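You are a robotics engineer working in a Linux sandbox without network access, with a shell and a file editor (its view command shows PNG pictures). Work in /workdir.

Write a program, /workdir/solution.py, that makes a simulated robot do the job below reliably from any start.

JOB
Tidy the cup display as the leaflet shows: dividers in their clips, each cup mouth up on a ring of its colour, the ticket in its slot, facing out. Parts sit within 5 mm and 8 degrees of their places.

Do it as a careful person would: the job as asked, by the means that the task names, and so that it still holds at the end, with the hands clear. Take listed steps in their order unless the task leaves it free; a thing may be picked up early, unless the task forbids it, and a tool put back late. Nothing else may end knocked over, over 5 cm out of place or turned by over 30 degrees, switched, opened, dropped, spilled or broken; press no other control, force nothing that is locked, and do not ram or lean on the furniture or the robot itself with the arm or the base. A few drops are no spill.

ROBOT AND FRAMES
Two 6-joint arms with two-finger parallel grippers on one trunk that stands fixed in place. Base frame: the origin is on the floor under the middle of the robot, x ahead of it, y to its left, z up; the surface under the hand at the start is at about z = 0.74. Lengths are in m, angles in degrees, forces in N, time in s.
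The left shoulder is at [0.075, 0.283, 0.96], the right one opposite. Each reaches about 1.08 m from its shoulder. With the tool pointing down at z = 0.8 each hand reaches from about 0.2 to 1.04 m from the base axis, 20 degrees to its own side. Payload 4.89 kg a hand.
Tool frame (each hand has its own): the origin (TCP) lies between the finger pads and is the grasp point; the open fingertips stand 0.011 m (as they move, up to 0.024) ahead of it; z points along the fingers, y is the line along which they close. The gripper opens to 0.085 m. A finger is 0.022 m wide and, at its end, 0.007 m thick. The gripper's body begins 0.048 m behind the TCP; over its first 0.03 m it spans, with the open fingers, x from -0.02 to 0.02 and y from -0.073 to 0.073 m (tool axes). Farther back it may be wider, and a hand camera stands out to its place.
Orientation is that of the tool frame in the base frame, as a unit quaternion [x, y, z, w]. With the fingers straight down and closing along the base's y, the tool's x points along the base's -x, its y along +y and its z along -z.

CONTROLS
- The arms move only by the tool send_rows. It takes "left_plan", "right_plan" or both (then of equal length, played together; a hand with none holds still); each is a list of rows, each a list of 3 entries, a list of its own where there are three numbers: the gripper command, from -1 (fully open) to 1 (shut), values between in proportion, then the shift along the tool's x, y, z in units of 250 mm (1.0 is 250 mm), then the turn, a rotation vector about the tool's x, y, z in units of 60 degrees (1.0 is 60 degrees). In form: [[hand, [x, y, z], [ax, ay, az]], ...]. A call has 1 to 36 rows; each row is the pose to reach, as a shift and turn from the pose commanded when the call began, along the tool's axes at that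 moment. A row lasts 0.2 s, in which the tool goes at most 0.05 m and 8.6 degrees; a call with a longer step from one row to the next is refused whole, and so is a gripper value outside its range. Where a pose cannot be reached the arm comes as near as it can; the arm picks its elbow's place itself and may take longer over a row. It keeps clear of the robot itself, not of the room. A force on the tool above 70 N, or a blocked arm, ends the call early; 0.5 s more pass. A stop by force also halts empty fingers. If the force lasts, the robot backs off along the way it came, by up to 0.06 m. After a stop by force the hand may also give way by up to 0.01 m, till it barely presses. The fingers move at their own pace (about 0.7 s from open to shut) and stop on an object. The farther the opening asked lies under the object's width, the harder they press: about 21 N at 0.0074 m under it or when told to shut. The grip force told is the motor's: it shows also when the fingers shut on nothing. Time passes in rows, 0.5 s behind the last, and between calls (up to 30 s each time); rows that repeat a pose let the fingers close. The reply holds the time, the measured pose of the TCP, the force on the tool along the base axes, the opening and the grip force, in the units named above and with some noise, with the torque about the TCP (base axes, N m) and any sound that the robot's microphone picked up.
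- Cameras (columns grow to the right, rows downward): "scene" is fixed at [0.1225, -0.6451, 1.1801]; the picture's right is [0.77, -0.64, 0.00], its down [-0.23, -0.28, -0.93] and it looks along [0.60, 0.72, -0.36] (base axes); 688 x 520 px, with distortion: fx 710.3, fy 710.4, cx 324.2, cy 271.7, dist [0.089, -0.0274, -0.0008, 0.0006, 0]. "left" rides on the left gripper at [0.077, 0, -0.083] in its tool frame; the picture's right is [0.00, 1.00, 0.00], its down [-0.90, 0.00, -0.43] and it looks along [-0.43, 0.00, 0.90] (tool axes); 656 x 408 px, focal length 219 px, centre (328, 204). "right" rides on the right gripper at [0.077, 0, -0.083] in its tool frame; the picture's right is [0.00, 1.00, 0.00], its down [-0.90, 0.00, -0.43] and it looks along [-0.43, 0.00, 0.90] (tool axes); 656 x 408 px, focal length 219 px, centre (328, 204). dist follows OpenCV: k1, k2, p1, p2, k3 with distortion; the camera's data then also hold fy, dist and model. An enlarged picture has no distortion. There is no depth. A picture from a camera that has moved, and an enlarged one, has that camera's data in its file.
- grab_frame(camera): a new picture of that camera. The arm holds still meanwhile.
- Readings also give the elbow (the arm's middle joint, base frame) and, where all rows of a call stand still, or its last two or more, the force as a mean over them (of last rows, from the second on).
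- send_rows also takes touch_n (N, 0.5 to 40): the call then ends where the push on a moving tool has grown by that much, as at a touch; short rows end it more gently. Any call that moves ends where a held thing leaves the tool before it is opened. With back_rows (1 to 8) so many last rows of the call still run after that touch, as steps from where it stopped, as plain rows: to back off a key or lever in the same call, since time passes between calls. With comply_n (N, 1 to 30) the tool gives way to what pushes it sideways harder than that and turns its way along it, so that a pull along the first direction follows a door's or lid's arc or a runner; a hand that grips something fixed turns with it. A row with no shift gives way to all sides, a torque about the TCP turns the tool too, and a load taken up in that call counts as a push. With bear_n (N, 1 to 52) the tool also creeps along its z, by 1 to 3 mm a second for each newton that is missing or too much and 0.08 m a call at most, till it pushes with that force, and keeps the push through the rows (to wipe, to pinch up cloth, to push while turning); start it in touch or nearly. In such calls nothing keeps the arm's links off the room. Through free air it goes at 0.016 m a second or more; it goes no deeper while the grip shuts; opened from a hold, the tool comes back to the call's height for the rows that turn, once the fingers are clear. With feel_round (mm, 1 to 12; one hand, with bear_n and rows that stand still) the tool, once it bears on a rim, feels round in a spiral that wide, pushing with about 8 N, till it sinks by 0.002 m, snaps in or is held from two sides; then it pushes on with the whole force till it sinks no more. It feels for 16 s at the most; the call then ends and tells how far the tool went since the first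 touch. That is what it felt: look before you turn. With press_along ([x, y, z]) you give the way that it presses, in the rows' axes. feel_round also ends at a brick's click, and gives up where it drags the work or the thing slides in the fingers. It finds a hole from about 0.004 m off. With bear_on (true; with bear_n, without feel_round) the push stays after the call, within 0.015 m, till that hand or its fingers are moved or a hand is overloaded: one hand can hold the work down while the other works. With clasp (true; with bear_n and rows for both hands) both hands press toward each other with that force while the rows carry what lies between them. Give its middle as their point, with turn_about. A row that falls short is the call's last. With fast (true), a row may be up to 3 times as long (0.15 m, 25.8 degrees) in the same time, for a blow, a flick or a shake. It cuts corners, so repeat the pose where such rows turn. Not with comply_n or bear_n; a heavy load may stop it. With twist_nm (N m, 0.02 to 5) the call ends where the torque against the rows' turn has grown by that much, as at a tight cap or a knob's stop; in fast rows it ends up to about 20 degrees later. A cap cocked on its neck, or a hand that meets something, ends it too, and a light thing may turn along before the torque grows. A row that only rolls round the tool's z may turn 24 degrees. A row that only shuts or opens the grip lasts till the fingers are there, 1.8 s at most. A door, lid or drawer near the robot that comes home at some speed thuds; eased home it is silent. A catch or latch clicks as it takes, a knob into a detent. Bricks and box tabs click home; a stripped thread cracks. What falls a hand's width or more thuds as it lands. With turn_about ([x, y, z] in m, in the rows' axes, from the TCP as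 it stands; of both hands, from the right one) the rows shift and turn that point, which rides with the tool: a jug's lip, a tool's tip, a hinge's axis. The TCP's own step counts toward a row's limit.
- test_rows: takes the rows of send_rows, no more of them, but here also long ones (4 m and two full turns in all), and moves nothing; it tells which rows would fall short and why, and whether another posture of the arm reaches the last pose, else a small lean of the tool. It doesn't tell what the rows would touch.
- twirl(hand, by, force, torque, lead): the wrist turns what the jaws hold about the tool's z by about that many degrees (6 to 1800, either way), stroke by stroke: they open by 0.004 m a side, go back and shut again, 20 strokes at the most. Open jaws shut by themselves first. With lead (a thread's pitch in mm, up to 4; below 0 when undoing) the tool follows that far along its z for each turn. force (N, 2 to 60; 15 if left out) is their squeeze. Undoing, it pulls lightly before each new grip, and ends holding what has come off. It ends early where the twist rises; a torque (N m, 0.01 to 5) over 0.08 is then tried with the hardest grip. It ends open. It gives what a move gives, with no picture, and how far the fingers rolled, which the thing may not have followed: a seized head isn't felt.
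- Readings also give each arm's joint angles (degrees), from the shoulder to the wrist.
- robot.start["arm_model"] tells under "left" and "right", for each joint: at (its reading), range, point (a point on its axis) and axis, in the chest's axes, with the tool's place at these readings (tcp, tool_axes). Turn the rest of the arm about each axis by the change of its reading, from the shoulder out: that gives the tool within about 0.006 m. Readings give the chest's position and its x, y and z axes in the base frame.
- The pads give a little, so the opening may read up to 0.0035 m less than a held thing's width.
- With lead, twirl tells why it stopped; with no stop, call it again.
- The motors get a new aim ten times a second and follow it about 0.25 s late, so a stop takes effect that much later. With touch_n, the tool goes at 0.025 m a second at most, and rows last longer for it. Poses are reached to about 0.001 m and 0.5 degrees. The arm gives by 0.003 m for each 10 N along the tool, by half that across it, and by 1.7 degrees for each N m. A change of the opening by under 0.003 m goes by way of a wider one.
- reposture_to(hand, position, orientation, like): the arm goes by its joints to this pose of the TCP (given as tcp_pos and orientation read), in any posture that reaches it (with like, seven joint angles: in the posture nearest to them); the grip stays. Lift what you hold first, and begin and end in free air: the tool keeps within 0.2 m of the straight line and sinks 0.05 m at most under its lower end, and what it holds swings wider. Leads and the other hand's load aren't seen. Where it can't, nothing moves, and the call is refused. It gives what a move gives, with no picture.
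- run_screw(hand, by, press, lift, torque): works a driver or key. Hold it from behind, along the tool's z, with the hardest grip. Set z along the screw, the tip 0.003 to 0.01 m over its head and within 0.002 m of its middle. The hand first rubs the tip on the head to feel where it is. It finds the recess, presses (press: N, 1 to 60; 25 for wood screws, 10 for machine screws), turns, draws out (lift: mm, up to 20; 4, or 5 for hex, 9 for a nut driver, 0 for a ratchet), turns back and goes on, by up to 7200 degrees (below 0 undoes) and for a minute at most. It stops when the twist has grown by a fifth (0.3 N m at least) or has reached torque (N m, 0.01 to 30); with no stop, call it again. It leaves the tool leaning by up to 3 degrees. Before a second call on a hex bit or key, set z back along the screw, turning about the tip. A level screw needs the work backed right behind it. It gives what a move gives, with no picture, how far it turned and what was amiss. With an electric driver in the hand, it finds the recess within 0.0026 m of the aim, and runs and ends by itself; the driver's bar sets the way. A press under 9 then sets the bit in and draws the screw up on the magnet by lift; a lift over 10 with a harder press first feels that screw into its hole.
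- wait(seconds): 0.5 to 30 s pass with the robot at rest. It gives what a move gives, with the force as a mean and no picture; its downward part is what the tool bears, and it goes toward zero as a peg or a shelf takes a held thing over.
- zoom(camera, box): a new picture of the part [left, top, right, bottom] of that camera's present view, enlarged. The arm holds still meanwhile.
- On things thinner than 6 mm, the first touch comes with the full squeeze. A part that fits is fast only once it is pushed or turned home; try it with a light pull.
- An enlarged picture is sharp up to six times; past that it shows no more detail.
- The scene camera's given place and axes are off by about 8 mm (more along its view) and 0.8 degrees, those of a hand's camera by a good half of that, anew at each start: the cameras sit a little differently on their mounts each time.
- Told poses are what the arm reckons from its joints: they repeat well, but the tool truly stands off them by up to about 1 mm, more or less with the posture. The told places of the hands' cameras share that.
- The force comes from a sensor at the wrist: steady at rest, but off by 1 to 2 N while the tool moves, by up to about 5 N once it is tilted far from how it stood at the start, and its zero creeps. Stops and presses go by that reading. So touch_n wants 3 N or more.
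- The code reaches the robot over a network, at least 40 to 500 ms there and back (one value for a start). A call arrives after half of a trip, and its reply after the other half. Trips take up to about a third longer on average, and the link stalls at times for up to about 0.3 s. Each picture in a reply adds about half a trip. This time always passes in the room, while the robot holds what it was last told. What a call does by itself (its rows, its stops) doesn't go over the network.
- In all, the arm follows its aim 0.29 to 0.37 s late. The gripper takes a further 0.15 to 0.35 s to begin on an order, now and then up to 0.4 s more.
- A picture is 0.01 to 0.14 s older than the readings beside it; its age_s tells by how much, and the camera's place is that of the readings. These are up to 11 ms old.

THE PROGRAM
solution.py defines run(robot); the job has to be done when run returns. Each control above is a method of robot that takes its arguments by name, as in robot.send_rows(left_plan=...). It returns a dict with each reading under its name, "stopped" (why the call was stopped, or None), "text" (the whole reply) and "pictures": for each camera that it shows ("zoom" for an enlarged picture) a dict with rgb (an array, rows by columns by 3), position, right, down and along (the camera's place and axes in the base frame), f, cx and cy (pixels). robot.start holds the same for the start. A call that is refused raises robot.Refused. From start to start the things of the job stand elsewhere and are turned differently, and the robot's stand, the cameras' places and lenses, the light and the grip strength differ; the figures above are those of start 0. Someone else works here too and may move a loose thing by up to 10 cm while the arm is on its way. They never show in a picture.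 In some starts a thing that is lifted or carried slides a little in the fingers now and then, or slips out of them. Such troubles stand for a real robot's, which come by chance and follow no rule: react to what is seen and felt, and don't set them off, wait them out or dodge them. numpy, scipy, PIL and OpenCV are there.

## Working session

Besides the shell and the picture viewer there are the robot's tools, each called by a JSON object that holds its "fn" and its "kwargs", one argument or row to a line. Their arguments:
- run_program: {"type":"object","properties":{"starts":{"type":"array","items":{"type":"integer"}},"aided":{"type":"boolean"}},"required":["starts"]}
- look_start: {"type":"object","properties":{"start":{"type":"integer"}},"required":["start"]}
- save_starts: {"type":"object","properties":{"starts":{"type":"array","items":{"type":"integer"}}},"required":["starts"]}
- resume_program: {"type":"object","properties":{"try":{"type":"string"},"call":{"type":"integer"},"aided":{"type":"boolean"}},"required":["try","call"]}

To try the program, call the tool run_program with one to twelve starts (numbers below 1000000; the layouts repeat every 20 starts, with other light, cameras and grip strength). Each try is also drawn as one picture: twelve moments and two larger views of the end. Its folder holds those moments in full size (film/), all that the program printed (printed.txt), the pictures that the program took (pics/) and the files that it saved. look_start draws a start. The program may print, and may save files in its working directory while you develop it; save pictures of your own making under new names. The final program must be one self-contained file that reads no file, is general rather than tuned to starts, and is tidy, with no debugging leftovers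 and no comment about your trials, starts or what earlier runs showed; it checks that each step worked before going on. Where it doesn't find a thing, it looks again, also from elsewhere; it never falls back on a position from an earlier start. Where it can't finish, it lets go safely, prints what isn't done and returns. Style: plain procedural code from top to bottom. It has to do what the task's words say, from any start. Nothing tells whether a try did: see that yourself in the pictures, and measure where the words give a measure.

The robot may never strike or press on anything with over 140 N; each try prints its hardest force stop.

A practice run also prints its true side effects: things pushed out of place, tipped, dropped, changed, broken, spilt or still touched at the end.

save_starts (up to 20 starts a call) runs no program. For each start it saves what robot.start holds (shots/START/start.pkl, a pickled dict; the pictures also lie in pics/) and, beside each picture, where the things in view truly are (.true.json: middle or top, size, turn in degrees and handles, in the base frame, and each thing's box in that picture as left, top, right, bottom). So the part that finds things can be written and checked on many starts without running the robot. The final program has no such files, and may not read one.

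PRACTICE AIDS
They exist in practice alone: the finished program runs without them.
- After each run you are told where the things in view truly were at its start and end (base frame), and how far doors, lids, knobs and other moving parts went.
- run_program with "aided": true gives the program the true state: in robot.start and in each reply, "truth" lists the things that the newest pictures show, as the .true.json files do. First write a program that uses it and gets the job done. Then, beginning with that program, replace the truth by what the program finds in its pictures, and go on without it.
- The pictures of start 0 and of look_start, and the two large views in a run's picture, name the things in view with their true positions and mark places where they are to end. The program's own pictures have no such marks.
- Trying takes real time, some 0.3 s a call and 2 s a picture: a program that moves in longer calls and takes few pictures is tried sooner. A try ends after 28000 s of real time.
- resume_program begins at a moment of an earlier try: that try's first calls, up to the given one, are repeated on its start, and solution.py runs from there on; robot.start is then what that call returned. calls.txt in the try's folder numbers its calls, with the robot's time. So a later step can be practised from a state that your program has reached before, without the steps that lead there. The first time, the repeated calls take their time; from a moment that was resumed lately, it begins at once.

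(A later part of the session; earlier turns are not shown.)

View /workdir/view/t9915a.png

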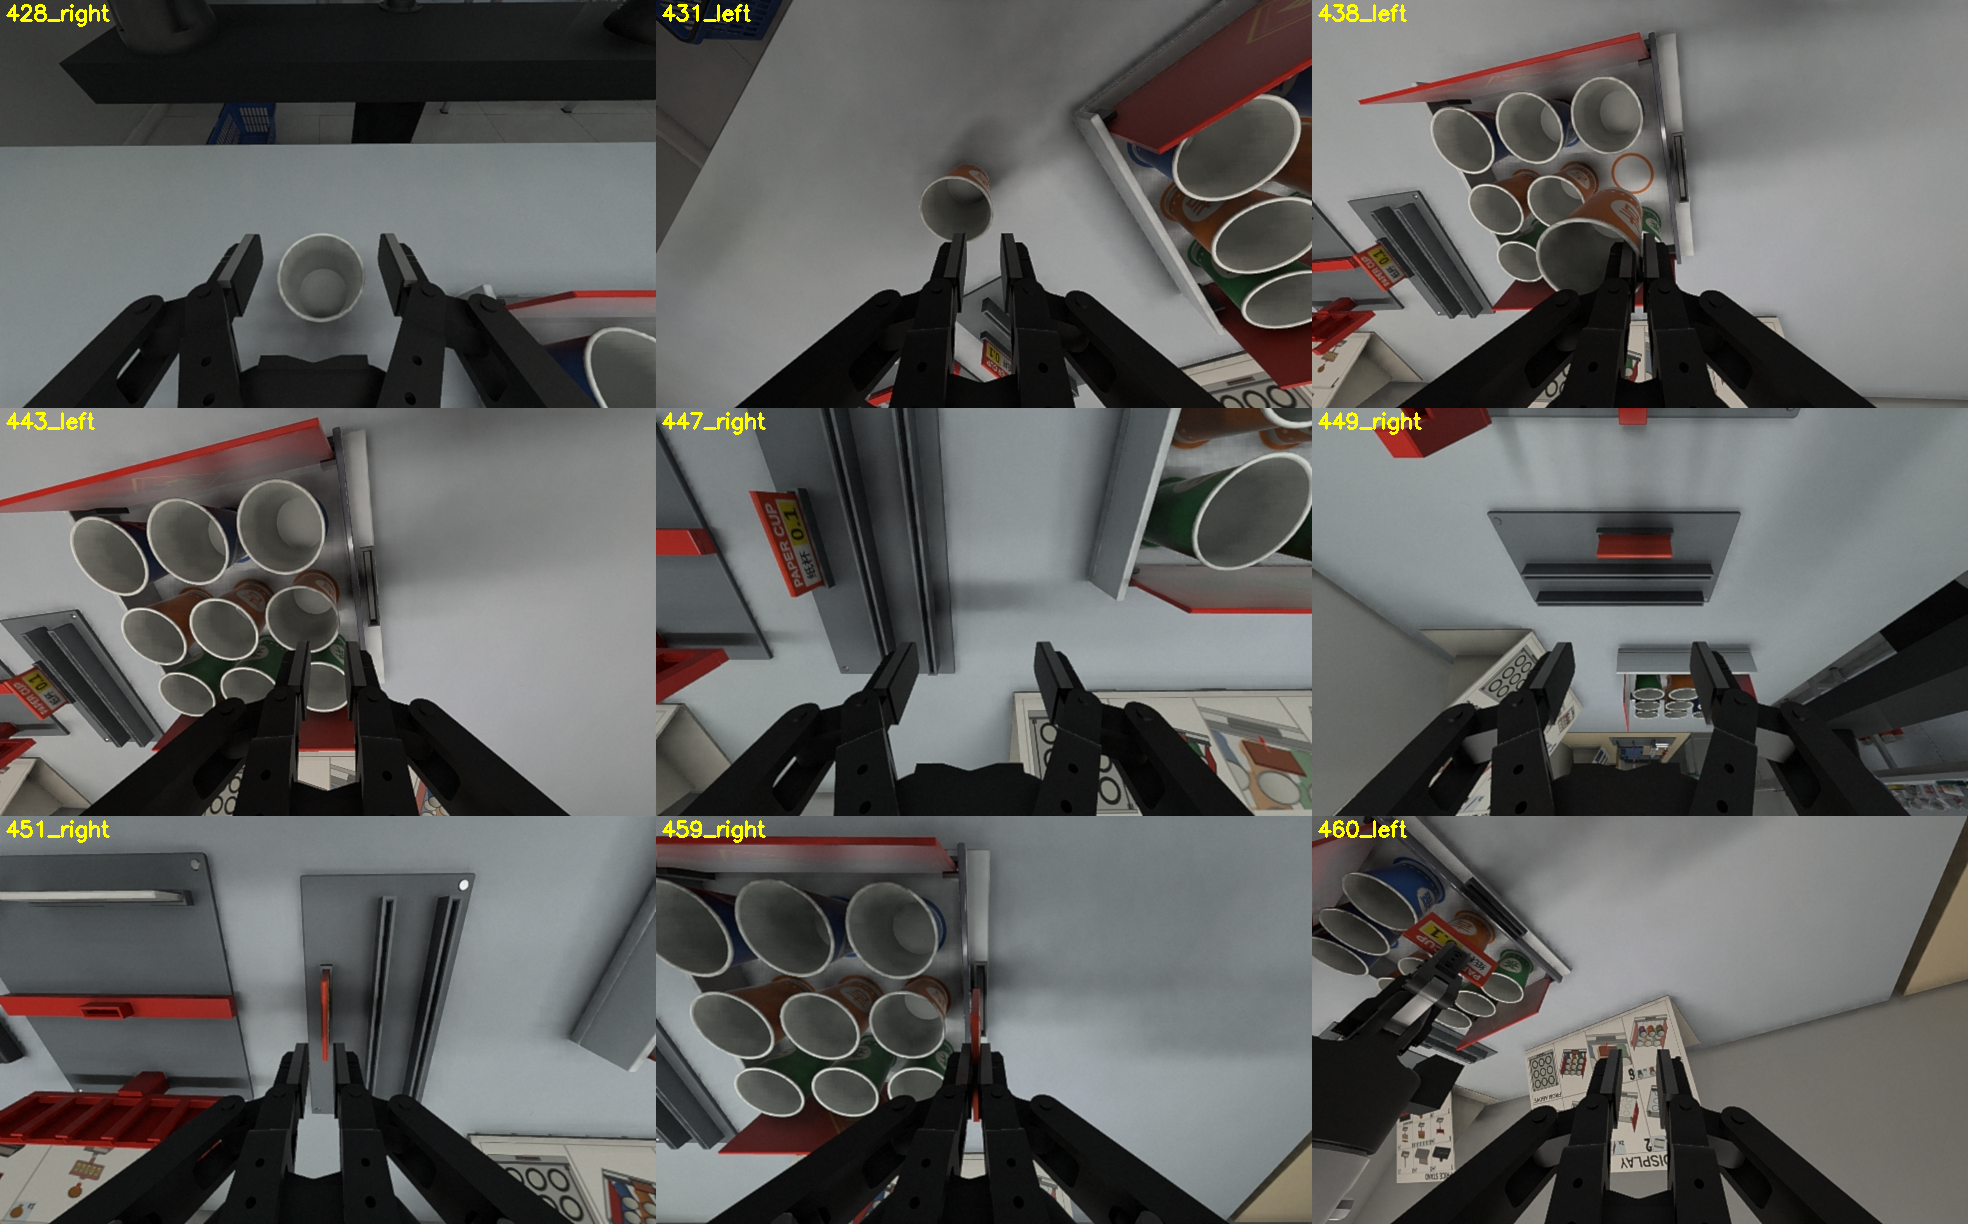

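View /workdir/view/t9915b.png

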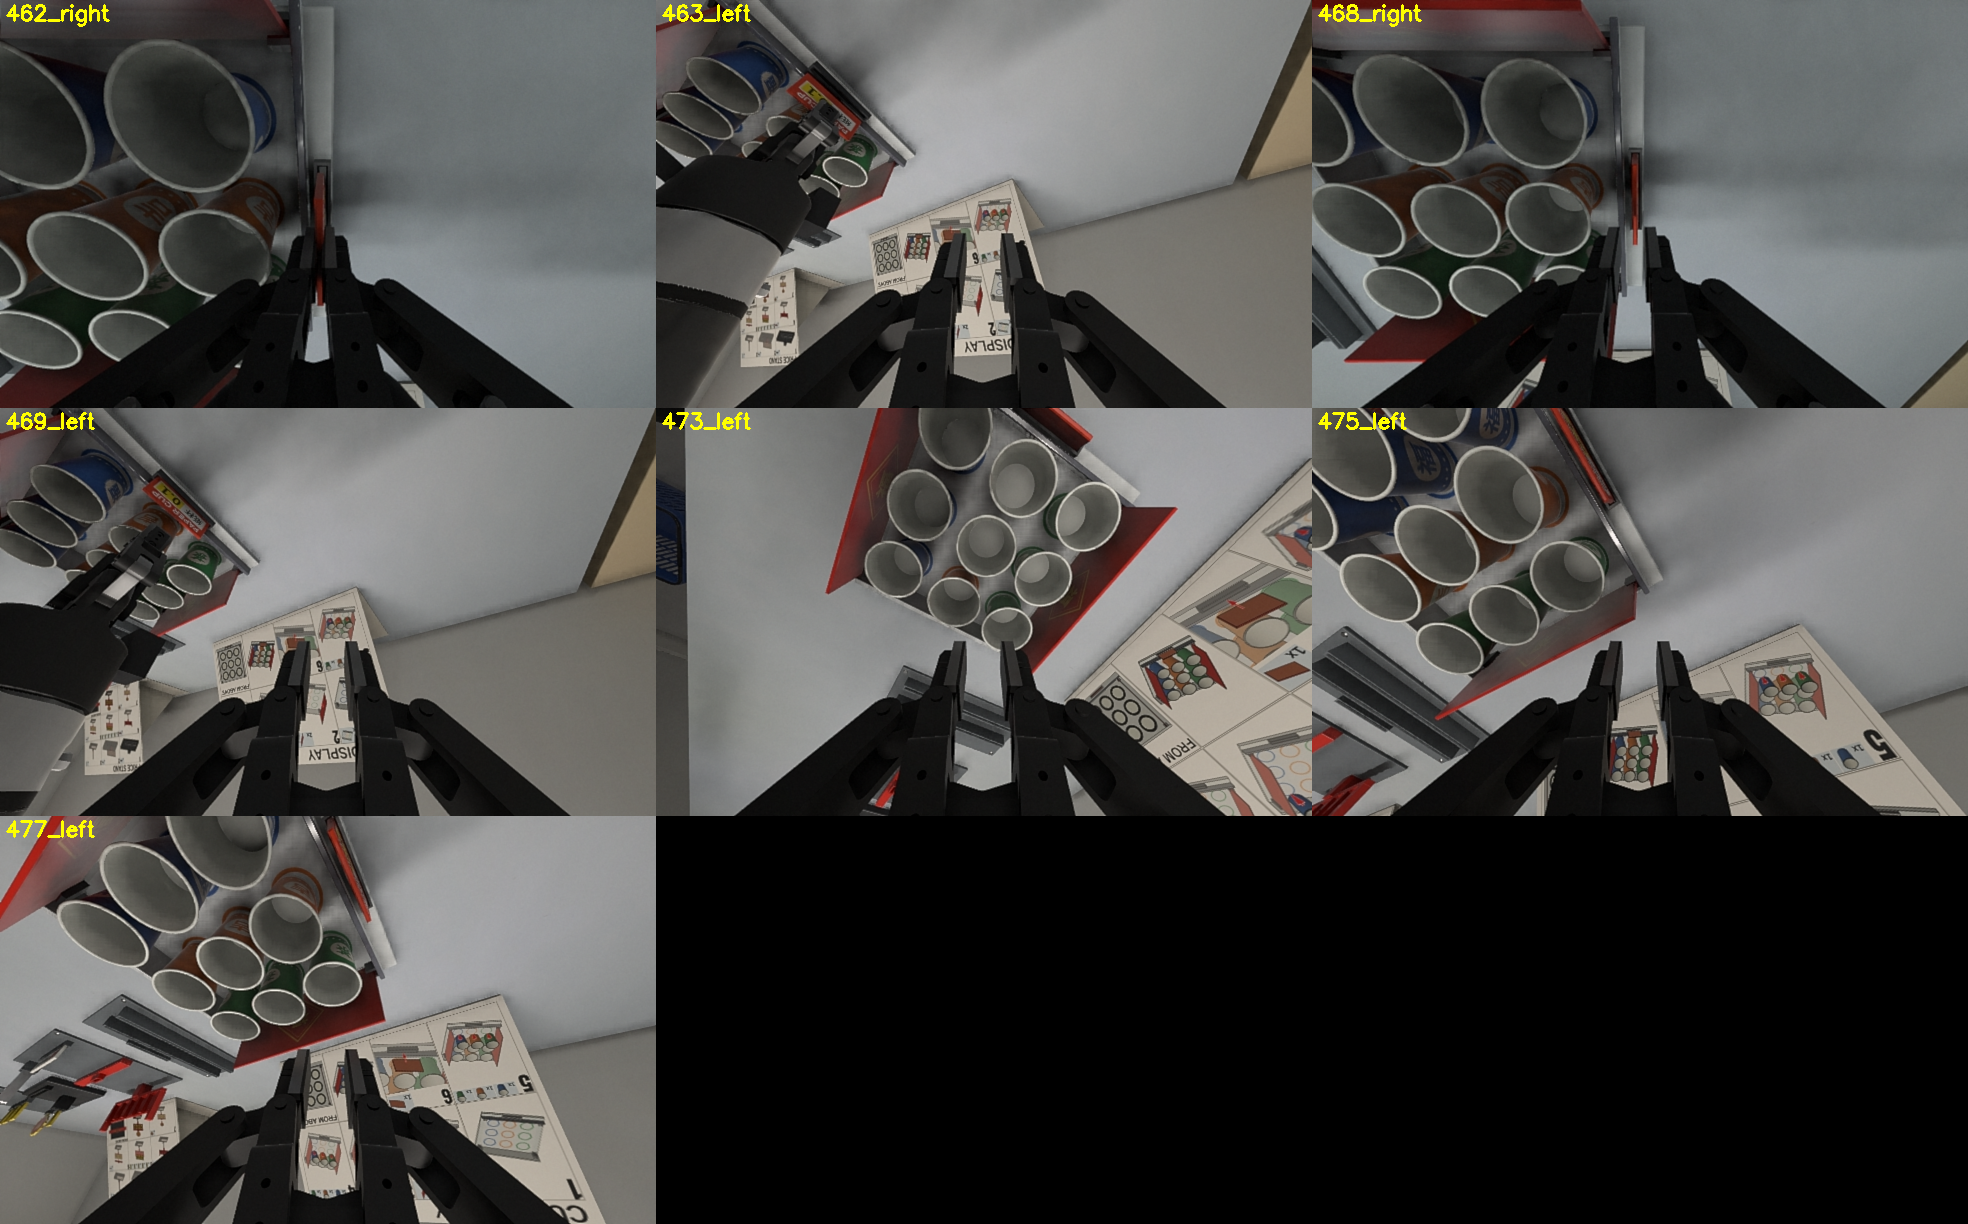

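```bash
cd /workdir; cat src/p2_vision.py; ls dev tools; cat runs/051_start9915/pics/459_right.json
```

```text
# ---------------------------------------------------------------- pictures

def camera(view):
    return view.tool @ CAMERA @ S.mount[view.hand]


def project(view, points):
    """The pixels of points, and how far ahead of the camera they lie."""
    pose = camera(view)
    local = (points - pose[:3, 3]) @ pose[:3, :3]
    depth = np.maximum(local[..., 2], 1e-3)
    return local[..., :2] / depth[..., None] * view.f + view.centre, depth


def pixel(image, pixels):
    rows, columns = image.shape
    return image[np.clip(pixels[..., 1] + 0.5, 0, rows - 1).astype(int),
                 np.clip(pixels[..., 0] + 0.5, 0, columns - 1).astype(int)]


def view_of(hand, picture, within=np.inf):
    """A picture as maps of light and of each colour, with the part that the robot leaves free up to that depth."""
    axes = np.array([picture["right"], picture["down"], picture["along"]]).T
    pose = tool(hand)
    pose[:3, :3] = Rotation.from_matrix(axes @ CAMERA[:3, :3].T).as_matrix()
    view = SimpleNamespace(hand=hand, tool=pose, f=picture["f"], centre=np.array([picture["cx"], picture["cy"]]) - 0.5)
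    rgb = cv2.GaussianBlur(picture["rgb"].astype(np.float32) + 1, (0, 0), 0.6)
    free = np.ones(rgb.shape[:2], np.uint8)
    balls = np.vstack([placed(pose, gripper_balls(opening(hand))[:-4]),
                       robot_balls(OTHER[hand], tool(OTHER[hand]), opening(OTHER[hand]))])
    for centre, depth, radius in zip(*project(view, balls[:, :3]), balls[:, 3]):
        if radius + 0.015 < depth < within and length(centre - view.centre) < 2.5 * view.f:
            cv2.circle(free, tuple(centre.round().astype(int).tolist()), int((radius + 0.002) / depth * view.f), 0, -1)
    beside = cv2.erode(free, np.ones((61, 61))) == 0
    black = cv2.dilate(np.uint8(beside & (rgb.max(2) < 0.25 * np.percentile(rgb, 80))), np.ones((5, 5)))
    view.free = np.pad(((free > 0) & (black == 0))[3:-3, 3:-3], 3)
    if hand not in S.white:
        plain = rgb[view.free & (rgb.min(2) > 0.7 * rgb.max(2))]
        S.white[hand] = np.median(plain[plain[:, 1] > np.median(plain[:, 1])], axis=0)
    rgb = rgb / S.white[hand]
    hue, saturation, value = cv2.split(cv2.cvtColor(rgb, cv2.COLOR_RGB2HSV))
    view.maps, view.shows = {"light": np.log(rgb.mean(2) + 0.05) * 0.6, "dark": -rgb.min(2)}, {}
    for colour, (middle, spread) in HUES.items():
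        match = np.clip((spread - abs(wrapped(hue - middle))) / 5 + 0.5, 0, 1)
        view.maps[colour] = match * saturation * value
        view.shows[colour] = np.uint8((match > 0.5) & (saturation > 0.35) & (value > 0.1))
    ridges = cv2.morphologyEx(np.log(rgb.min(2) + 0.05), cv2.MORPH_TOPHAT, np.ones((7, 7)))
    view.rims = cv2.dilate(np.uint8(ridges > 0.12), np.ones((3, 3)))
    return view


def look(hand, target=None):
    """A new view. Given a target, the parts of the robot behind it don't count as in the way."""
    within = np.inf if target is None else (inverse(tool(hand) @ CAMERA) @ target.pose)[2, 3] - 0.005
    return view_of(hand, S.robot.grab_frame(camera=hand)["pictures"][hand], within)


def in_sight(view, points, obstacles):
    """Which points lie in the free part of the picture with none of the obstacles before them."""
    clear = pixel(view.free, project(view, points)[0])
    for solid in obstacles:
        eye = (camera(view)[:3, 3] - solid.pose[:3, 3]) @ solid.pose[:3, :3]
        rays = (points - solid.pose[:3, 3]) @ solid.pose[:3, :3] - eye + 1e-9
        near, far = (-solid.half - eye) / rays, (solid.half - eye) / rays
        enter, leave = np.minimum(near, far).max(-1), np.maximum(near, far).min(-1)
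        hidden = (enter < leave) & (enter < 0.995) & (leave > 0)
        if solid.cup:
            inside = eye + np.linspace(enter[hidden], np.minimum(leave[hidden], 1), 9)[..., None] * rays[hidden]
            hidden[hidden] = (length(inside[..., :2]) < cup_radius(inside[..., 2]) + 0.003).any(0)
        clear = clear & ~hidden
    return clear


# ---------------------------------------------------------------- fitting outlines to edges

def cup_outline(cup, eye):
    edges = []
    off_axis, cone = length(eye[:2]), cup_radius(eye[2])
    if off_axis - cone > 0.15 * length(eye):
        span = np.degrees(np.arccos(np.clip(cone / off_axis, -1, 1)))
        heights = np.linspace(-0.02, 0.022, 8)
        for side in (-1, 1):
            out = toward(heading(eye) + side * span)
            edges.append((cup.colour, np.outer(cup_radius(heights), out) + np.outer(heights, UP), UP + 0.1 * out, out))
        out = toward(heading(eye) + np.linspace(-0.75, 0.75, 10) * span)
        overhang = 0.0012 * np.clip(eye[2] / off_axis, 0, 2)
        for height, side in ((CUP_PRINT[0], -1), (CUP_PRINT[1] - overhang, 1)):
            edges.append((cup.colour, out * cup_radius(height) + height * UP, np.cross(UP, out), side * UP))
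    if eye[2] - CUP_HALF > 0.35 * length(eye):
        out = toward(np.arange(0, 360, 6))
        edges.append(("light", out * (CUP_RIM - 0.0023) + (CUP_HALF - 0.0008) * UP, np.cross(UP, out), -out))
    return edges


def plate_outline(plate, eye):
    half, axes, edges = PLATE_HALF[plate.kind], np.eye(3), []
    for (a, b), sign_a, sign_b in product(((0, 1), (0, 2), (1, 2)), (-1, 1), (-1, 1)):
        if (sign_a * eye[a] > half[a]) != (sign_b * eye[b] > half[b]):
            along, out = axes[3 - a - b], sign_a * axes[a] + sign_b * axes[b]
            shares = np.linspace(-0.85, 0.85, int(np.clip(along @ half * 800, 2, 20)))
            edges.append(("red", (out + np.outer(shares, along)) * half, along, out))
    return edges


def rings_outline():
    out = toward(np.arange(0, 360, 15))
    return [("dark", ring + out * radius, np.cross(UP, out), side * out)
            for ring in RINGS for radius, side in zip(RING_RADII, (-1, 1))]


def outline(thing, view):
    """The edges that the view should show, as (map, points, their direction, the side on which the map is lower)."""
    if thing.kind == "shelf":
        return rings_outline()
    eye = (inverse(thing.pose) @ camera(view))[:3, 3]
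    return cup_outline(thing, eye) if thing.kind == "cup" else plate_outline(thing, eye)


def find_edges(view, thing, margin, obstacles):
    """Seeks the thing's outline within the margin of where it is expected.

    Gives the outline's points in the thing's frame, for each the normal of the plane through the
    camera and the edge found, in the camera's frame, and whether an edge was there at all.
    """
    found = [np.zeros((0, 7))]
    for name, points, along, out in outline(thing, view):
        pixels, depth = project(view, carried(thing.pose, points))
        tangent = unit(project(view, carried(thing.pose, points + 1e-4 * along))[0] - pixels)
        normal = tangent[:, ::-1] * [1, -1]
        outward = project(view, carried(thing.pose, points + 1e-4 * out))[0] - pixels
        normal *= np.sign((outward * normal).sum(1))[:, None]
        span = float(np.clip(margin * view.f / np.median(depth), 2, 40))
        offsets = np.arange(-int(2 * span) - 2, int(2 * span) + 3) / 2
        spots = pixels[:, None] + normal[:, None] * offsets[:, None]
        profile = sum(ndimage.map_coordinates(view.maps[name], (spots + side * tangent[:, None]).T[::-1], order=1).T
                      for side in (-1, 0, 1)) / 3
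        drop = -ndimage.gaussian_filter1d(profile, 1.2, axis=1, order=1, mode="nearest") * 2
        peaks = (drop[:, 1:-1] > drop[:, :-2]) & (drop[:, 1:-1] >= drop[:, 2:]) & pixel(view.free, spots[:, 1:-1])
        strength = drop[:, 1:-1] * peaks
        best = (strength * np.exp(-(offsets[1:-1] / span) ** 2)).argmax(1)
        before, peak, after = (drop[np.arange(len(best)), best + k] for k in range(3))
        offset = offsets[best + 1] + np.clip((after - before) / (4 * (2 * peak - before - after) + 1e-9), -0.25, 0.25)
        ray = np.c_[(pixels + normal * offset[:, None] - view.centre) / view.f, np.ones(len(best))]
        plane = unit(np.cross(ray, np.c_[tangent, np.zeros(len(best))]))
        there = strength[np.arange(len(best)), best] > 0.02
        found.append(np.c_[points, plane, there][in_sight(view, carried(thing.pose, points), obstacles)])
    found = np.vstack(found)
    return found[:, :3], found[:, 3:6], found[:, 6] > 0


def edge_misses(view, pose, points, planes):
    """How far the points lie off their edges, in units of what a picture can tell."""
    local = carried(inverse(camera(view)) @ pose, points)
    return (local * planes).sum(1) / np.hypot(0.0004, 0.5 * local[:, 2] / view.f)


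def nudge(values):
    return shift(values[:3]) @ turn(values[3:])


def fit(thing, views, play, obstacles=(), margins=(0.009, 0.005, 0.0025), frame=None):
    """Moves the thing's outline onto the edges that the views show.

    play tells how far it may shift along and turn about the axes of the frame, which are the
    base's unless given. Returns the fitted thing, with the share of its outline that was seen.
    """
    thing = SimpleNamespace(**vars(thing))
    frame = shift(thing.pose[:3, 3]) if frame is None else frame
    start, free = inverse(frame) @ thing.pose, np.flatnonzero(play)
    scales = np.diag(play)[free]
    values = np.zeros(len(free))
    for margin in margins:
        edges = [(view, *find_edges(view, thing, margin, obstacles)) for view in views]

        def misses(trial):
            pose = frame @ nudge(trial @ scales) @ start
            return np.concatenate([edge_misses(view, pose, points[there], planes[there])
                                   for view, points, planes, there in edges] + [trial])

        for _ in range(3 if len(free) else 0):
            now = misses(values)
            slopes = np.array([(misses(values + 1e-3 * axis) - now) / 1e-3 for axis in np.eye(len(free))])
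            weights = 1 / (1 + (now * 0.002 / margin) ** 2)
            weights[-len(free):] = 1
            values = values - np.linalg.solve(slopes * weights @ slopes.T, slopes * weights @ now)
        thing.pose = frame @ nudge(values @ scales) @ start
    hits = np.concatenate([there & (abs(edge_misses(view, thing.pose, points, planes)) < 2)
                           for view, points, planes, there in edges])
    thing.expected, thing.seen = len(hits), hits.sum() / max(len(hits), 15)
    return thing


# ---------------------------------------------------------------- finding the shelf

def plan_map(view, image, spots):
    """What an image shows at spots of the room, and whether they are in the free part of it."""
    pixels = project(view, spots)[0]
    return pixel(image, pixels), pixel(view.free, pixels)


def tally(views, masks, spots):
    """For each spot, the sum of what the masks show there, and in how many views it falls on their free part."""
    counts = np.zeros((2,) + spots.shape[:-1], np.float32)
    for view, mask in zip(views, masks):
        shown, free = plan_map(view, mask, spots)
        counts += shown * free, free
    return counts


def search_shelf(view):
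    """The shelf by its nine rings, but for which side is its front. None if they don't show."""
    cell = 0.002
    spots = grid(np.arange(0.2, 1.15, cell), np.arange(-0.6, 0.6, cell), [S.table + FLOOR])[:, :, 0]
    radius = length(grid(np.arange(-15, 16), np.arange(-15, 16))) * cell
    ring = np.float32(np.exp(-((radius - np.mean(RING_RADII)) / 0.003) ** 2))
    shade, free = plan_map(view, view.maps["dark"], spots)
    likeness = np.pad(cv2.matchTemplate(shade, ring, cv2.TM_CCOEFF_NORMED), 15) * free
    likeness = cv2.dilate(likeness, np.ones((3, 3))) * 0.8 + 0.2 * likeness
    best = (0.72, None)
    for yaw in range(-45, 45, 2):
        steps = np.round(carried(about("z", yaw), RINGS)[:, :2] / cell).astype(int)
        total = sum(np.roll(likeness, -step, (0, 1)) for step in steps) / len(RINGS)
        if total.max() > best[0]:
            best = (total.max(), shift(spots[np.unravel_index(total.argmax(), total.shape)]) @ about("z", yaw))
    if best[1] is None:
        return None
    shelf = SimpleNamespace(kind="shelf", pose=best[1], likeness=best[0])
    return fit(shelf, [view], [0.01, 0.01, 0, 0, 0, 3], margins=(0.006, 0.003))


def face_shelf(views):
    """Turns the shelf's frame by quarters till the ticket's dark holder lies at its front."""
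    sides = S.shelf.pose @ about("z", np.arange(4) * 90)
    holder = grid([SLOT_X - 0.003, SLOT_X + 0.003], np.linspace(-0.03, 0.03, 9), [SLOT_DEPTH]).reshape(-1, 3)
    darkness, free = tally(views, [view.maps["dark"] + 1 for view in views], carried(sides, holder)).sum(-1)
    S.shelf.pose = sides[(darkness / (free + 1e-9)).argmax()]


def ring_colours(views):
    circle = toward(np.arange(0, 360, 10)) * np.mean(RING_RADII)
    spots = carried(S.shelf.pose, RINGS[:, None] + circle)
    amounts = [tally(views, [view.maps[colour] for view in views], spots)[0].sum(1) for colour in CUP_COLOURS]
    return [CUP_COLOURS[index] for index in np.argmax(amounts, axis=0)]


def calibrate(views):
    """Finds how the two cameras sit on their mounts, together with the shelf's pose."""
    start, values = S.shelf.pose, np.zeros(16)
    scales = np.array([0.01, 0.01, 0.005, 3] + 2 * [0.005, 0.005, 0.008, 0.7, 0.7, 0.7])

    def adopt(trial):
        real = trial * scales
        S.shelf.pose = start @ shift(real[:3]) @ about("z", real[3])
        S.mount = {"left": nudge(real[4:10]), "right": nudge(real[10:])}

    def misses(trial, edges):
        adopt(trial)
        return np.concatenate([edge_misses(view, S.shelf.pose, points[there], planes[there])
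                               for view, points, planes, there in edges] + [trial])

    for margin in (0.01, 0.008, 0.005, 0.003, 0.002):
        edges = [(view, *find_edges(view, S.shelf, margin, ())) for view in views]
        values = least_squares(misses, values, args=(edges,), loss="soft_l1", f_scale=margin * 300, max_nfev=12).x
        adopt(values)
    S.table = S.shelf.pose[2, 3] - FLOOR
    return np.median(abs(misses(values, edges)))


def shelf_solids():
    return [solid_box(S.shelf.pose, low, high) for low, high in SHELF_PARTS]


# ---------------------------------------------------------------- finding the leaflet

def find_leaflet(views):
    """The leaning plane behind the shelf on which the pictures of all views agree, as a frame at its foot."""
    lights = [view.maps["light"] for view in views]
    prints = [cv2.GaussianBlur(light, (0, 0), 2) - cv2.GaussianBlur(light, (0, 0), 6) for light in lights]
    x, y = S.shelf.pose[:2, 3]
    sheet = grid([0], np.arange(-0.42, 0.42, 0.005), np.arange(0.08, LEAFLET_LENGTH, 0.005))[0]

    def frame(values):
        return shift([values[0] / 100, y, S.table]) @ about("z", values[1]) @ about("y", values[2])

    def agreement(values):
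        spots = carried(frame(values), sheet)
        shades, free = np.array([plan_map(view, image, spots) for view, image in zip(views, prints)]).swapaxes(0, 1)
        shades = np.clip(shades, -0.05, 0.05) * free
        columns = (shades.sum(0) ** 2 - (shades ** 2).sum(0)).sum(1) / ((free.sum(0) ** 2).sum(1) + 50)
< truncated lines 292-299 >
...0])


# ---------------------------------------------------------------- finding the dividers and the ticket

def search_rack(kind, views, obstacles):
    """Thin red plates of this kind that stand in the rack, the best first."""
    cell, half = 0.002, PLATE_HALF[kind]
    top = S.table + RACK_FLOOR + 2 * half[2]
    spots = grid(np.arange(0.3, 1.05, cell), np.arange(-0.7, 0.7, cell), [top - 0.006, top + 0.008])
    shown, free = tally(views, [cv2.dilate(view.shows["red"], np.ones((3, 3))) for view in views], spots)
    red = np.float32(0.5 ** (free - shown) * (free > 1))
    reach = int(half[0] / cell) + 10
    offsets = grid(np.arange(-reach, reach + 1), np.arange(-reach, reach + 1), [0])[:, :, 0] * cell
    best, best_yaw, plates = np.zeros(spots.shape[:2]), np.zeros(spots.shape[:2]), []
    for yaw in range(-90, 90, 3):
        along, across = abs(offsets @ toward(yaw)), abs(offsets @ toward(yaw + 90))
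        line = (along < half[0]) & (across < 0.0015)
        flanks = (along < half[0]) & (abs(across - 0.011) < 0.0015)
        ends = (abs(along - half[0] - 0.01) < 0.007) & (across < 0.0015)
        kernel = line / line.sum() - flanks / flanks.sum() - 0.5 * ends / ends.sum()
        score = cv2.filter2D(red[..., 0], -1, kernel) - cv2.filter2D(red[..., 1], -1, line / line.sum())
        best, best_yaw = np.maximum(best, score), np.where(score > best, yaw, best_yaw)
    while best.max() > 0.2 and len(plates) < 3:
        index = np.unravel_index(best.argmax(), best.shape)
        pose = shift([*spots[index][0, :2], top - half[2]]) @ about("z", best_yaw[index])
        plates.append(SimpleNamespace(kind=kind, pose=pose, read=kind == "divider"))
        local = abs(carried(inverse(pose), spots[:, :, 0]))
        best[(local[..., 0] < 2 * half[0]) & (local[..., 1] < 0.025)] = 0
    return [fit(plate, views, [0.01, 0.01, 0.0001, 0.5, 0.1, 3],
                obstacles + rack_under(plate) + [solid_of(other) for other in plates if other is not plate])
            for plate in plates]


def rack_under(plate):
    half = PLATE_HALF[plate.kind]
    foot = shift([*plate.pose[:2, 3], S.table]) @ about("z", heading(plate.pose[:3, 0]))
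    return [solid_box(foot, [-half[0] - beyond, -wide, 0], [half[0] + beyond, wide, high])
            for beyond, wide, high in ((0.002, 0.0048, 0.026), (0.02, 0.024, RACK_FLOOR))]


def plate_likeness(kind, poses, views, masks):
    """How well plates at the poses explain the red: 1 if it is all over their faces and nowhere round them."""
    half, face = PLATE_HALF[kind], grid(np.linspace(-1, 1, 7), [0], np.linspace(-1, 1, 4)).reshape(-1, 3)
    border = face[abs(face).max(1) > 0.99]
    along = np.cross(np.trunc(border), [0, 1, 0])
    sums = np.zeros((2, 2, len(poses)))
    for view, (red, telling) in zip(views, masks):
        eye = np.einsum("ni,nij->nj", camera(view)[:3, 3] - poses[:, :3, 3], poses[:, :3, :3])
        outward = unit(np.cross(eye[:, None] * np.sign(eye[:, None, 1:2]), along))
        parts = (face * (half - 0.004), abs(unit(eye)[:, 1])), (border * half + 0.007 * outward, 0.7)
        for part, (points, weight) in enumerate(parts):
            pixels = project(view, carried(poses, points))[0]
            counts = np.array([pixel(red, pixels), pixel(telling, pixels)]).sum(-1)
            sums[part] += counts * weight * (0.3 / length(eye)) ** 2
    return sums[0, 0] / (sums[0, 1] + 3) - (sums[1, 0] + 1) / (sums[1, 1] + 3)


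def fit_plate(plate, views, obstacles, play=(0.005, 0.005, 0.005, 5, 5, 5)):
    return fit(plate, views, play, obstacles, margins=(0.006, 0.004, 0.0025), frame=plate.pose)


def settle_plate(plate, views, obstacles):
    """Fits a plate in any pose, and takes it as flat on its floor if it very nearly is."""
    free = fit_plate(plate, views, obstacles)
    spot, axes, half = free.pose[:3, 3], free.pose[:3, :3], PLATE_HALF[plate.kind]
    height = floor_under([spot])[0] + half[1]
    if abs(spot[2] - height) + abs(axes[2]) @ (half * [1, 0, 1]) > 0.004:
        return free
    free.pose = shift([*spot[:2], height]) @ about("z", heading(axes[:, 0])) @ about("x", 90 * np.sign(axes[2, 1]))
    return fit_plate(free, views, obstacles, [0.003, 0, 0.003, 0, 2, 0])


def read_print(plate, views, obstacles):
    """Turns the plate's frame so that z points to its top and y out of a printed face, if the views show that.

    A divider has a border along its foot, the ticket a line of letters under its top.
    """
    (x, y, _), (height, clear) = PLATE_HALF[plate.kind], PRINT_LINE[plate.kind]
    poses = plate.pose @ turn([[0, 0, 0], [0, 180, 0], [0, 0, 180], [180, 0, 0]])
    line = grid(np.arange(-0.8 * x, 0.8 * x, 0.001), [y], height + np.array([-0.0015, 0, 0.0015]))[:, 0]
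    points = carried(poses[:, None], line)
    sums = np.zeros((2, len(poses)))
    for view in views:
        rays, shade = camera(view)[:3, 3] - poses[:, :3, 3], plan_map(view, view.maps["light"], points)[0]
        sharpness = np.maximum((unit(rays) * poses[:, :3, 1]).sum(1), 0) * (0.22 / length(rays)) ** 2
        weights = in_sight(view, points, obstacles) * sharpness[:, None, None] ** 2
        marks = np.minimum(abs(shade - ndimage.median_filter(shade, (1, 13, 1))), 0.06)
        sums += (marks * weights).mean((1, 2)), weights.mean((1, 2))
    contrast = sums[0] / (sums[1] + 0.02)
    best = contrast.argmax()
    if contrast[best] > max(clear, 2 * contrast[best ^ 1]):
        plate.pose, plate.read = poses[best], True


# ---------------------------------------------------------------- finding the cups

def resting_poses(floor):
    """A cup upright, upside down, and lying every way round, over the origin."""
    lying = raised(about("z", np.arange(0, 360, 20)) @ about("y", CUP_LYING[0]), CUP_LYING[1])
    return raised(np.concatenate([raised(about("y", [0, 180]), CUP_HALF), lying]), floor)


def cup_likeness(poses, views, masks):
    """How well cups at the poses explain the views: 1 if their rims show, and their colour on their walls only."""
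    out = toward(np.arange(0, 360, 36))
    rim = toward(np.arange(0, 360, 24)) * (CUP_RIM - 0.0012) + (CUP_HALF - 0.0015) * UP
    wall = np.vstack([out * cup_radius(z) + z * UP for z in (-0.019, 0.002, 0.022)])
    normals = np.vstack([out] * 3)
    halo = wall + 0.007 * normals
    ends = np.vstack([out[::2] * 0.65 * cup_radius(z) + z * UP for z in (-0.034, 0.034)])
    points = carried(poses, np.vstack([wall, halo, ends, rim]))
    sums = np.zeros((2, 2, len(poses)))
    for view, (coloured, telling) in zip(views, masks):
        eye = np.einsum("ni,nij->nj", camera(view)[:3, 3] - poses[:, :3, 3], poses[:, :3, :3])
        facing, nearness = unit(eye) @ (normals - 0.1 * UP).T, (0.3 / length(eye))[:, None] ** 2
        weights = np.c_[np.maximum(facing, 0), 0.5 * (abs(facing) < 0.4), unit(eye)[:, 2:] * np.sign(ends[:, 2]) > -0.1]
        pixels, rim_pixels = np.split(project(view, points)[0], [-len(rim)], 1)
        weights = weights * (pixel(telling, pixels) + 0.1 * pixel(view.free, pixels)) * nearness
        shown = pixel(coloured, pixels) * weights
        for part, columns in enumerate((slice(len(wall)), slice(len(wall), None))):
            sums[part] += shown[:, columns].sum(1), weights[:, columns].sum(1)
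        weights = 0.6 * np.maximum(unit(eye)[:, 2:], 0) * pixel(view.free, rim_pixels) * nearness
        sums[0] += (pixel(view.rims, rim_pixels) * weights).sum(1), weights.sum(1)
    return sums[0, 0] / (sums[0, 1] + 3) - sums[1, 0] / (sums[1, 1] + 3)


def floor_under(spots):
    local = carried(inverse(S.shelf.pose), np.asarray(spots))
    low, high = SHELF_PARTS[0]
    return S.table + FLOOR * ((local[..., :2] > low[:2]) & (local[..., :2] < high[:2])).all(-1)


def fit_cup(cup, views, obstacles=(), **options):
    """Fits a cup that rests as it did before."""
    upright = abs(cup.pose[2, 2]) > 0.95
    return fit(cup, views, [0.01, 0.01, 0, 0, 0, 0 if upright else 15], obstacles, **options)


def settle_cup(cup, views, obstacles):
    """Fits a cup in any pose, and takes it as at rest on its floor if it very nearly is."""
    cup = fit_cup(cup, views, obstacles, margins=(0.012, 0.008))
    free = fit(cup, views, [0.008, 0.008, 0.008, 10, 10, 0], obstacles, frame=cup.pose)
    x, y, z = free.pose[:3, 3]
    rests = resting_poses(floor_under([[x, y, z]])[0])[:3]
    rests = shift([x, y, 0]) @ about("z", heading(free.pose[:3, 2])) @ rests
    rest = rests[abs(tilt(rests) - tilt(free.pose)).argmin()]
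    if abs(tilt(rest) - tilt(free.pose)) > 7 or abs(rest[2, 3] - z) > 0.004:
        free.pose = shift([x, y, z]) @ about("z", heading(free.pose[:3, 2])) @ about("y", tilt(free.pose))
        return free
    free.pose = rest
    return fit_cup(free, views, obstacles, margins=(0.004, 0.0025))


# ---------------------------------------------------------------- finding things wherever they lie

def unexplained(view, colour, known):
    """Where a view shows a colour besides the known things, and the part of it that nothing else covers."""
    shown = ndimage.binary_fill_holes(view.shows[colour]) if colour == "red" else view.shows[colour] > 0
    unlike, alike = sum(view.shows[name] for name in HUES if name != colour), np.zeros(shown.shape, np.uint8)
    for thing in known:
        if thing.kind == "cup":
            points = thing_balls(thing)[:, :3] * 1.15
        else:
            points = grid([-1, 1], [-1, 1], [-1, 1]).reshape(-1, 3) * (PLATE_HALF[thing.kind] + 0.002)
        corners, depth = project(view, carried(thing.pose, points))
        if depth.min() > 0.03:
            shares = colour in ([thing.colour] if thing.kind == "cup" else ["red", "orange"])
            cover = alike if shares else unlike
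            cv2.fillConvexPoly(cover, cv2.convexHull(np.int32(corners)), 1)
    telling = view.free & (alike == 0) & (shown | (unlike == 0))
    return shown & telling, telling


def in_bounds(spots, room):
    """Which spots have that much room within the work area, once it is marked off."""
    return np.all([distance_to(solid, spots) > room for solid in S.fixed], axis=0) | (not S.area)


def spots_showing(views, masks, top):
    """Spots up to that height over the table, and in what share of the views each falls on what the masks show."""
    spots = grid(np.arange(0.25, 1.12, 0.011), np.arange(-0.6, 0.7, 0.011), S.table + np.arange(0.004, top, 0.015))
    spots = spots[in_bounds(spots, 0.005)]
    shown, free = (tally(views, images, spots)[0] for images in zip(*masks))
    return spots, shown / (free + 1)


def climb(likeness, spots, leans, size):
    """The pose that scores best and its score, found by random steps from guesses at the spots."""
    turns = (about("z", np.arange(0, 360, 15))[:, None] @ about("x", leans)).reshape(-1, 4, 4)
    poses = shift(spots) @ S.chance.choice(turns, len(spots))
    for spread in np.geomspace(1, 0.1, 9):
        scores = likeness(poses)
        best = poses[np.argsort(-scores)[:30]]
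        steps = S.chance.normal(size=(30, 30, 6)) * spread * np.repeat([0.008, 0.7 / size], 3)
        poses = np.concatenate([best, (best @ shift(steps[..., :3]) @ turn(steps[..., 3:])).reshape(-1, 4, 4)])
    return best[0], scores.max()


def search_fallen(kind, views, known, near=None):
    """A plate of this kind in any pose besides the known things, or None. It may be known to lie near a point."""
    masks = [unexplained(view, "red", known) for view in views]
    spots, share = spots_showing(views, masks, 0.1)
    if near is not None:
        share[length(spots - near) > 0.035] = -1
    pose, score = climb(lambda poses: plate_likeness(kind, poses, views, masks),
                        S.chance.choice(spots[share >= 0.6 * share.max()], 9000),
                        [0, 45, 70, 90, 110, 135], length(PLATE_HALF[kind]))
    obstacles = shelf_solids() + S.racks + [solid_of(thing) for thing in known]
    plate = settle_plate(SimpleNamespace(kind=kind, pose=pose, read=False), views, obstacles)
    return plate if score > 0.45 and plate.seen > 0.6 else None


def search_cup(colour, views, known):
    """A cup of this colour in any pose besides the known things, also in or on another cup. None if none shows."""
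    masks = [unexplained(view, colour, known) for view in views]
    blobs = [(cv2.dilate(cv2.erode(np.uint8(shown), np.ones((3, 3))), np.ones((13, 13))) & telling, telling)
             for shown, telling in masks]
    spots, share = spots_showing(views, blobs, 0.13)
    odds = share ** 3 * (spots[:, 2] > S.table + 0.015) + 1e-9
    obstacles = shelf_solids() + [solid_of(thing) for thing in known]

    def likeness(poses):
        middles = poses[:, :3, 3]
        apart = [length(middles - solid.pose[:3, 3]) > 0.012 if solid.cup else distance_to(solid, middles) > 0.018
                 for solid in obstacles] + [in_bounds(middles, 0.018), middles[:, 2] > S.table + 0.018]
        return cup_likeness(poses, views, masks) * np.all(apart, axis=0)

    def merit(cup):
        return cup.seen + likeness(cup.pose[None])[0]

    def settled(colour, pose):
        return settle_cup(SimpleNamespace(kind="cup", colour=colour, pose=pose), views, obstacles)

    for _ in range(3):
        guesses = S.chance.choice(spots, 4000, p=odds / odds.sum()) + S.chance.uniform(-0.006, 0.006, (4000, 3))
        pose = climb(likeness, guesses, [0, 0, 35, 83, 83, 130, 180], 0.07)[0]
        mouth_up = climb(likeness, S.chance.normal(pose[:3, 3], 0.006, (1000, 3)), [0, 0, 15, 30, 45], 0.1)[0]
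        cup = max((settled(colour, guess) for guess in (pose, pose @ about("x", 180), mouth_up)), key=merit)
        if cup.seen > 0.45 and merit(cup) > 1.08:
            if all(settled(other, cup.pose).seen < cup.seen for other in CUP_COLOURS if other != colour):
                return cup
        odds[length(spots - pose[:3, 3]) < 0.04] = 1e-9
    return None
dev:
cal0.npy
cal0.py
cal1.py
cal2.py
cal_left0.npy
cal_left1.npy
cal_right0.npy
cal_right1.npy
case.json
cases.py
cupdim.py
dev
dry.py
fallen.py
groups.py
held.pkl
inject.py
inject2.py
inject3.py
inject_cfg.py
layouts.json
lib0.py
mc.py
measure.py
mount.py
off.py
outline.py
rect.py
resume.py
run_case.py
run_drop.py
run_full.py
run_grip.py
run_grip2.py
run_ins.py
run_nest.py
run_part.py
run_part2.py
run_prop.py
run_soft.py
run_survey.py
runs
spies.py
story.py
t1.py
t10.py
t11.py
t12.py
t13.py
t14.py
t15.py
t16.py
t17.py
t18.py
t19.py
t2.py
t20.py
t21.py
t22.py
t23.py
t24.py
t25.py
t26.py
t27.py
t28.py
t29.py
t3.py
t30.py
t31.py
t32.py
t33.py
t34.py
t35.py
t36.py
t37.py
t38.py
t39.py
t4.py
t40.py
t41.py
t42.py
t43.py
t44.py
t45.py
t46.py
t47.py
t5.py
t6.py
t7.py
t8.py
t9.py
t_dead.py
t_find.py
t_held.py
t_holder.py
t_pinch.py
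t_plan.py
t_rack.py
t_ring.py
t_shelf.py
t_slide.py
t_sq.py
t_x.py
variants.json
wrap.py

tools:
build.sh
case.sh
dev.sh
lint.py
mont.py
n.sh
sub.py
summ.py
{"position": [0.5271, 0.1829, 0.9597], "right": [-0.0007, 1.0, -0.0054], "down": [0.9014, 0.003, 0.433], "along": [0.433, -0.0045, -0.9014], "f": 218.7, "cx": 328.0, "cy": 204.0, "age_s": 0.126}
```

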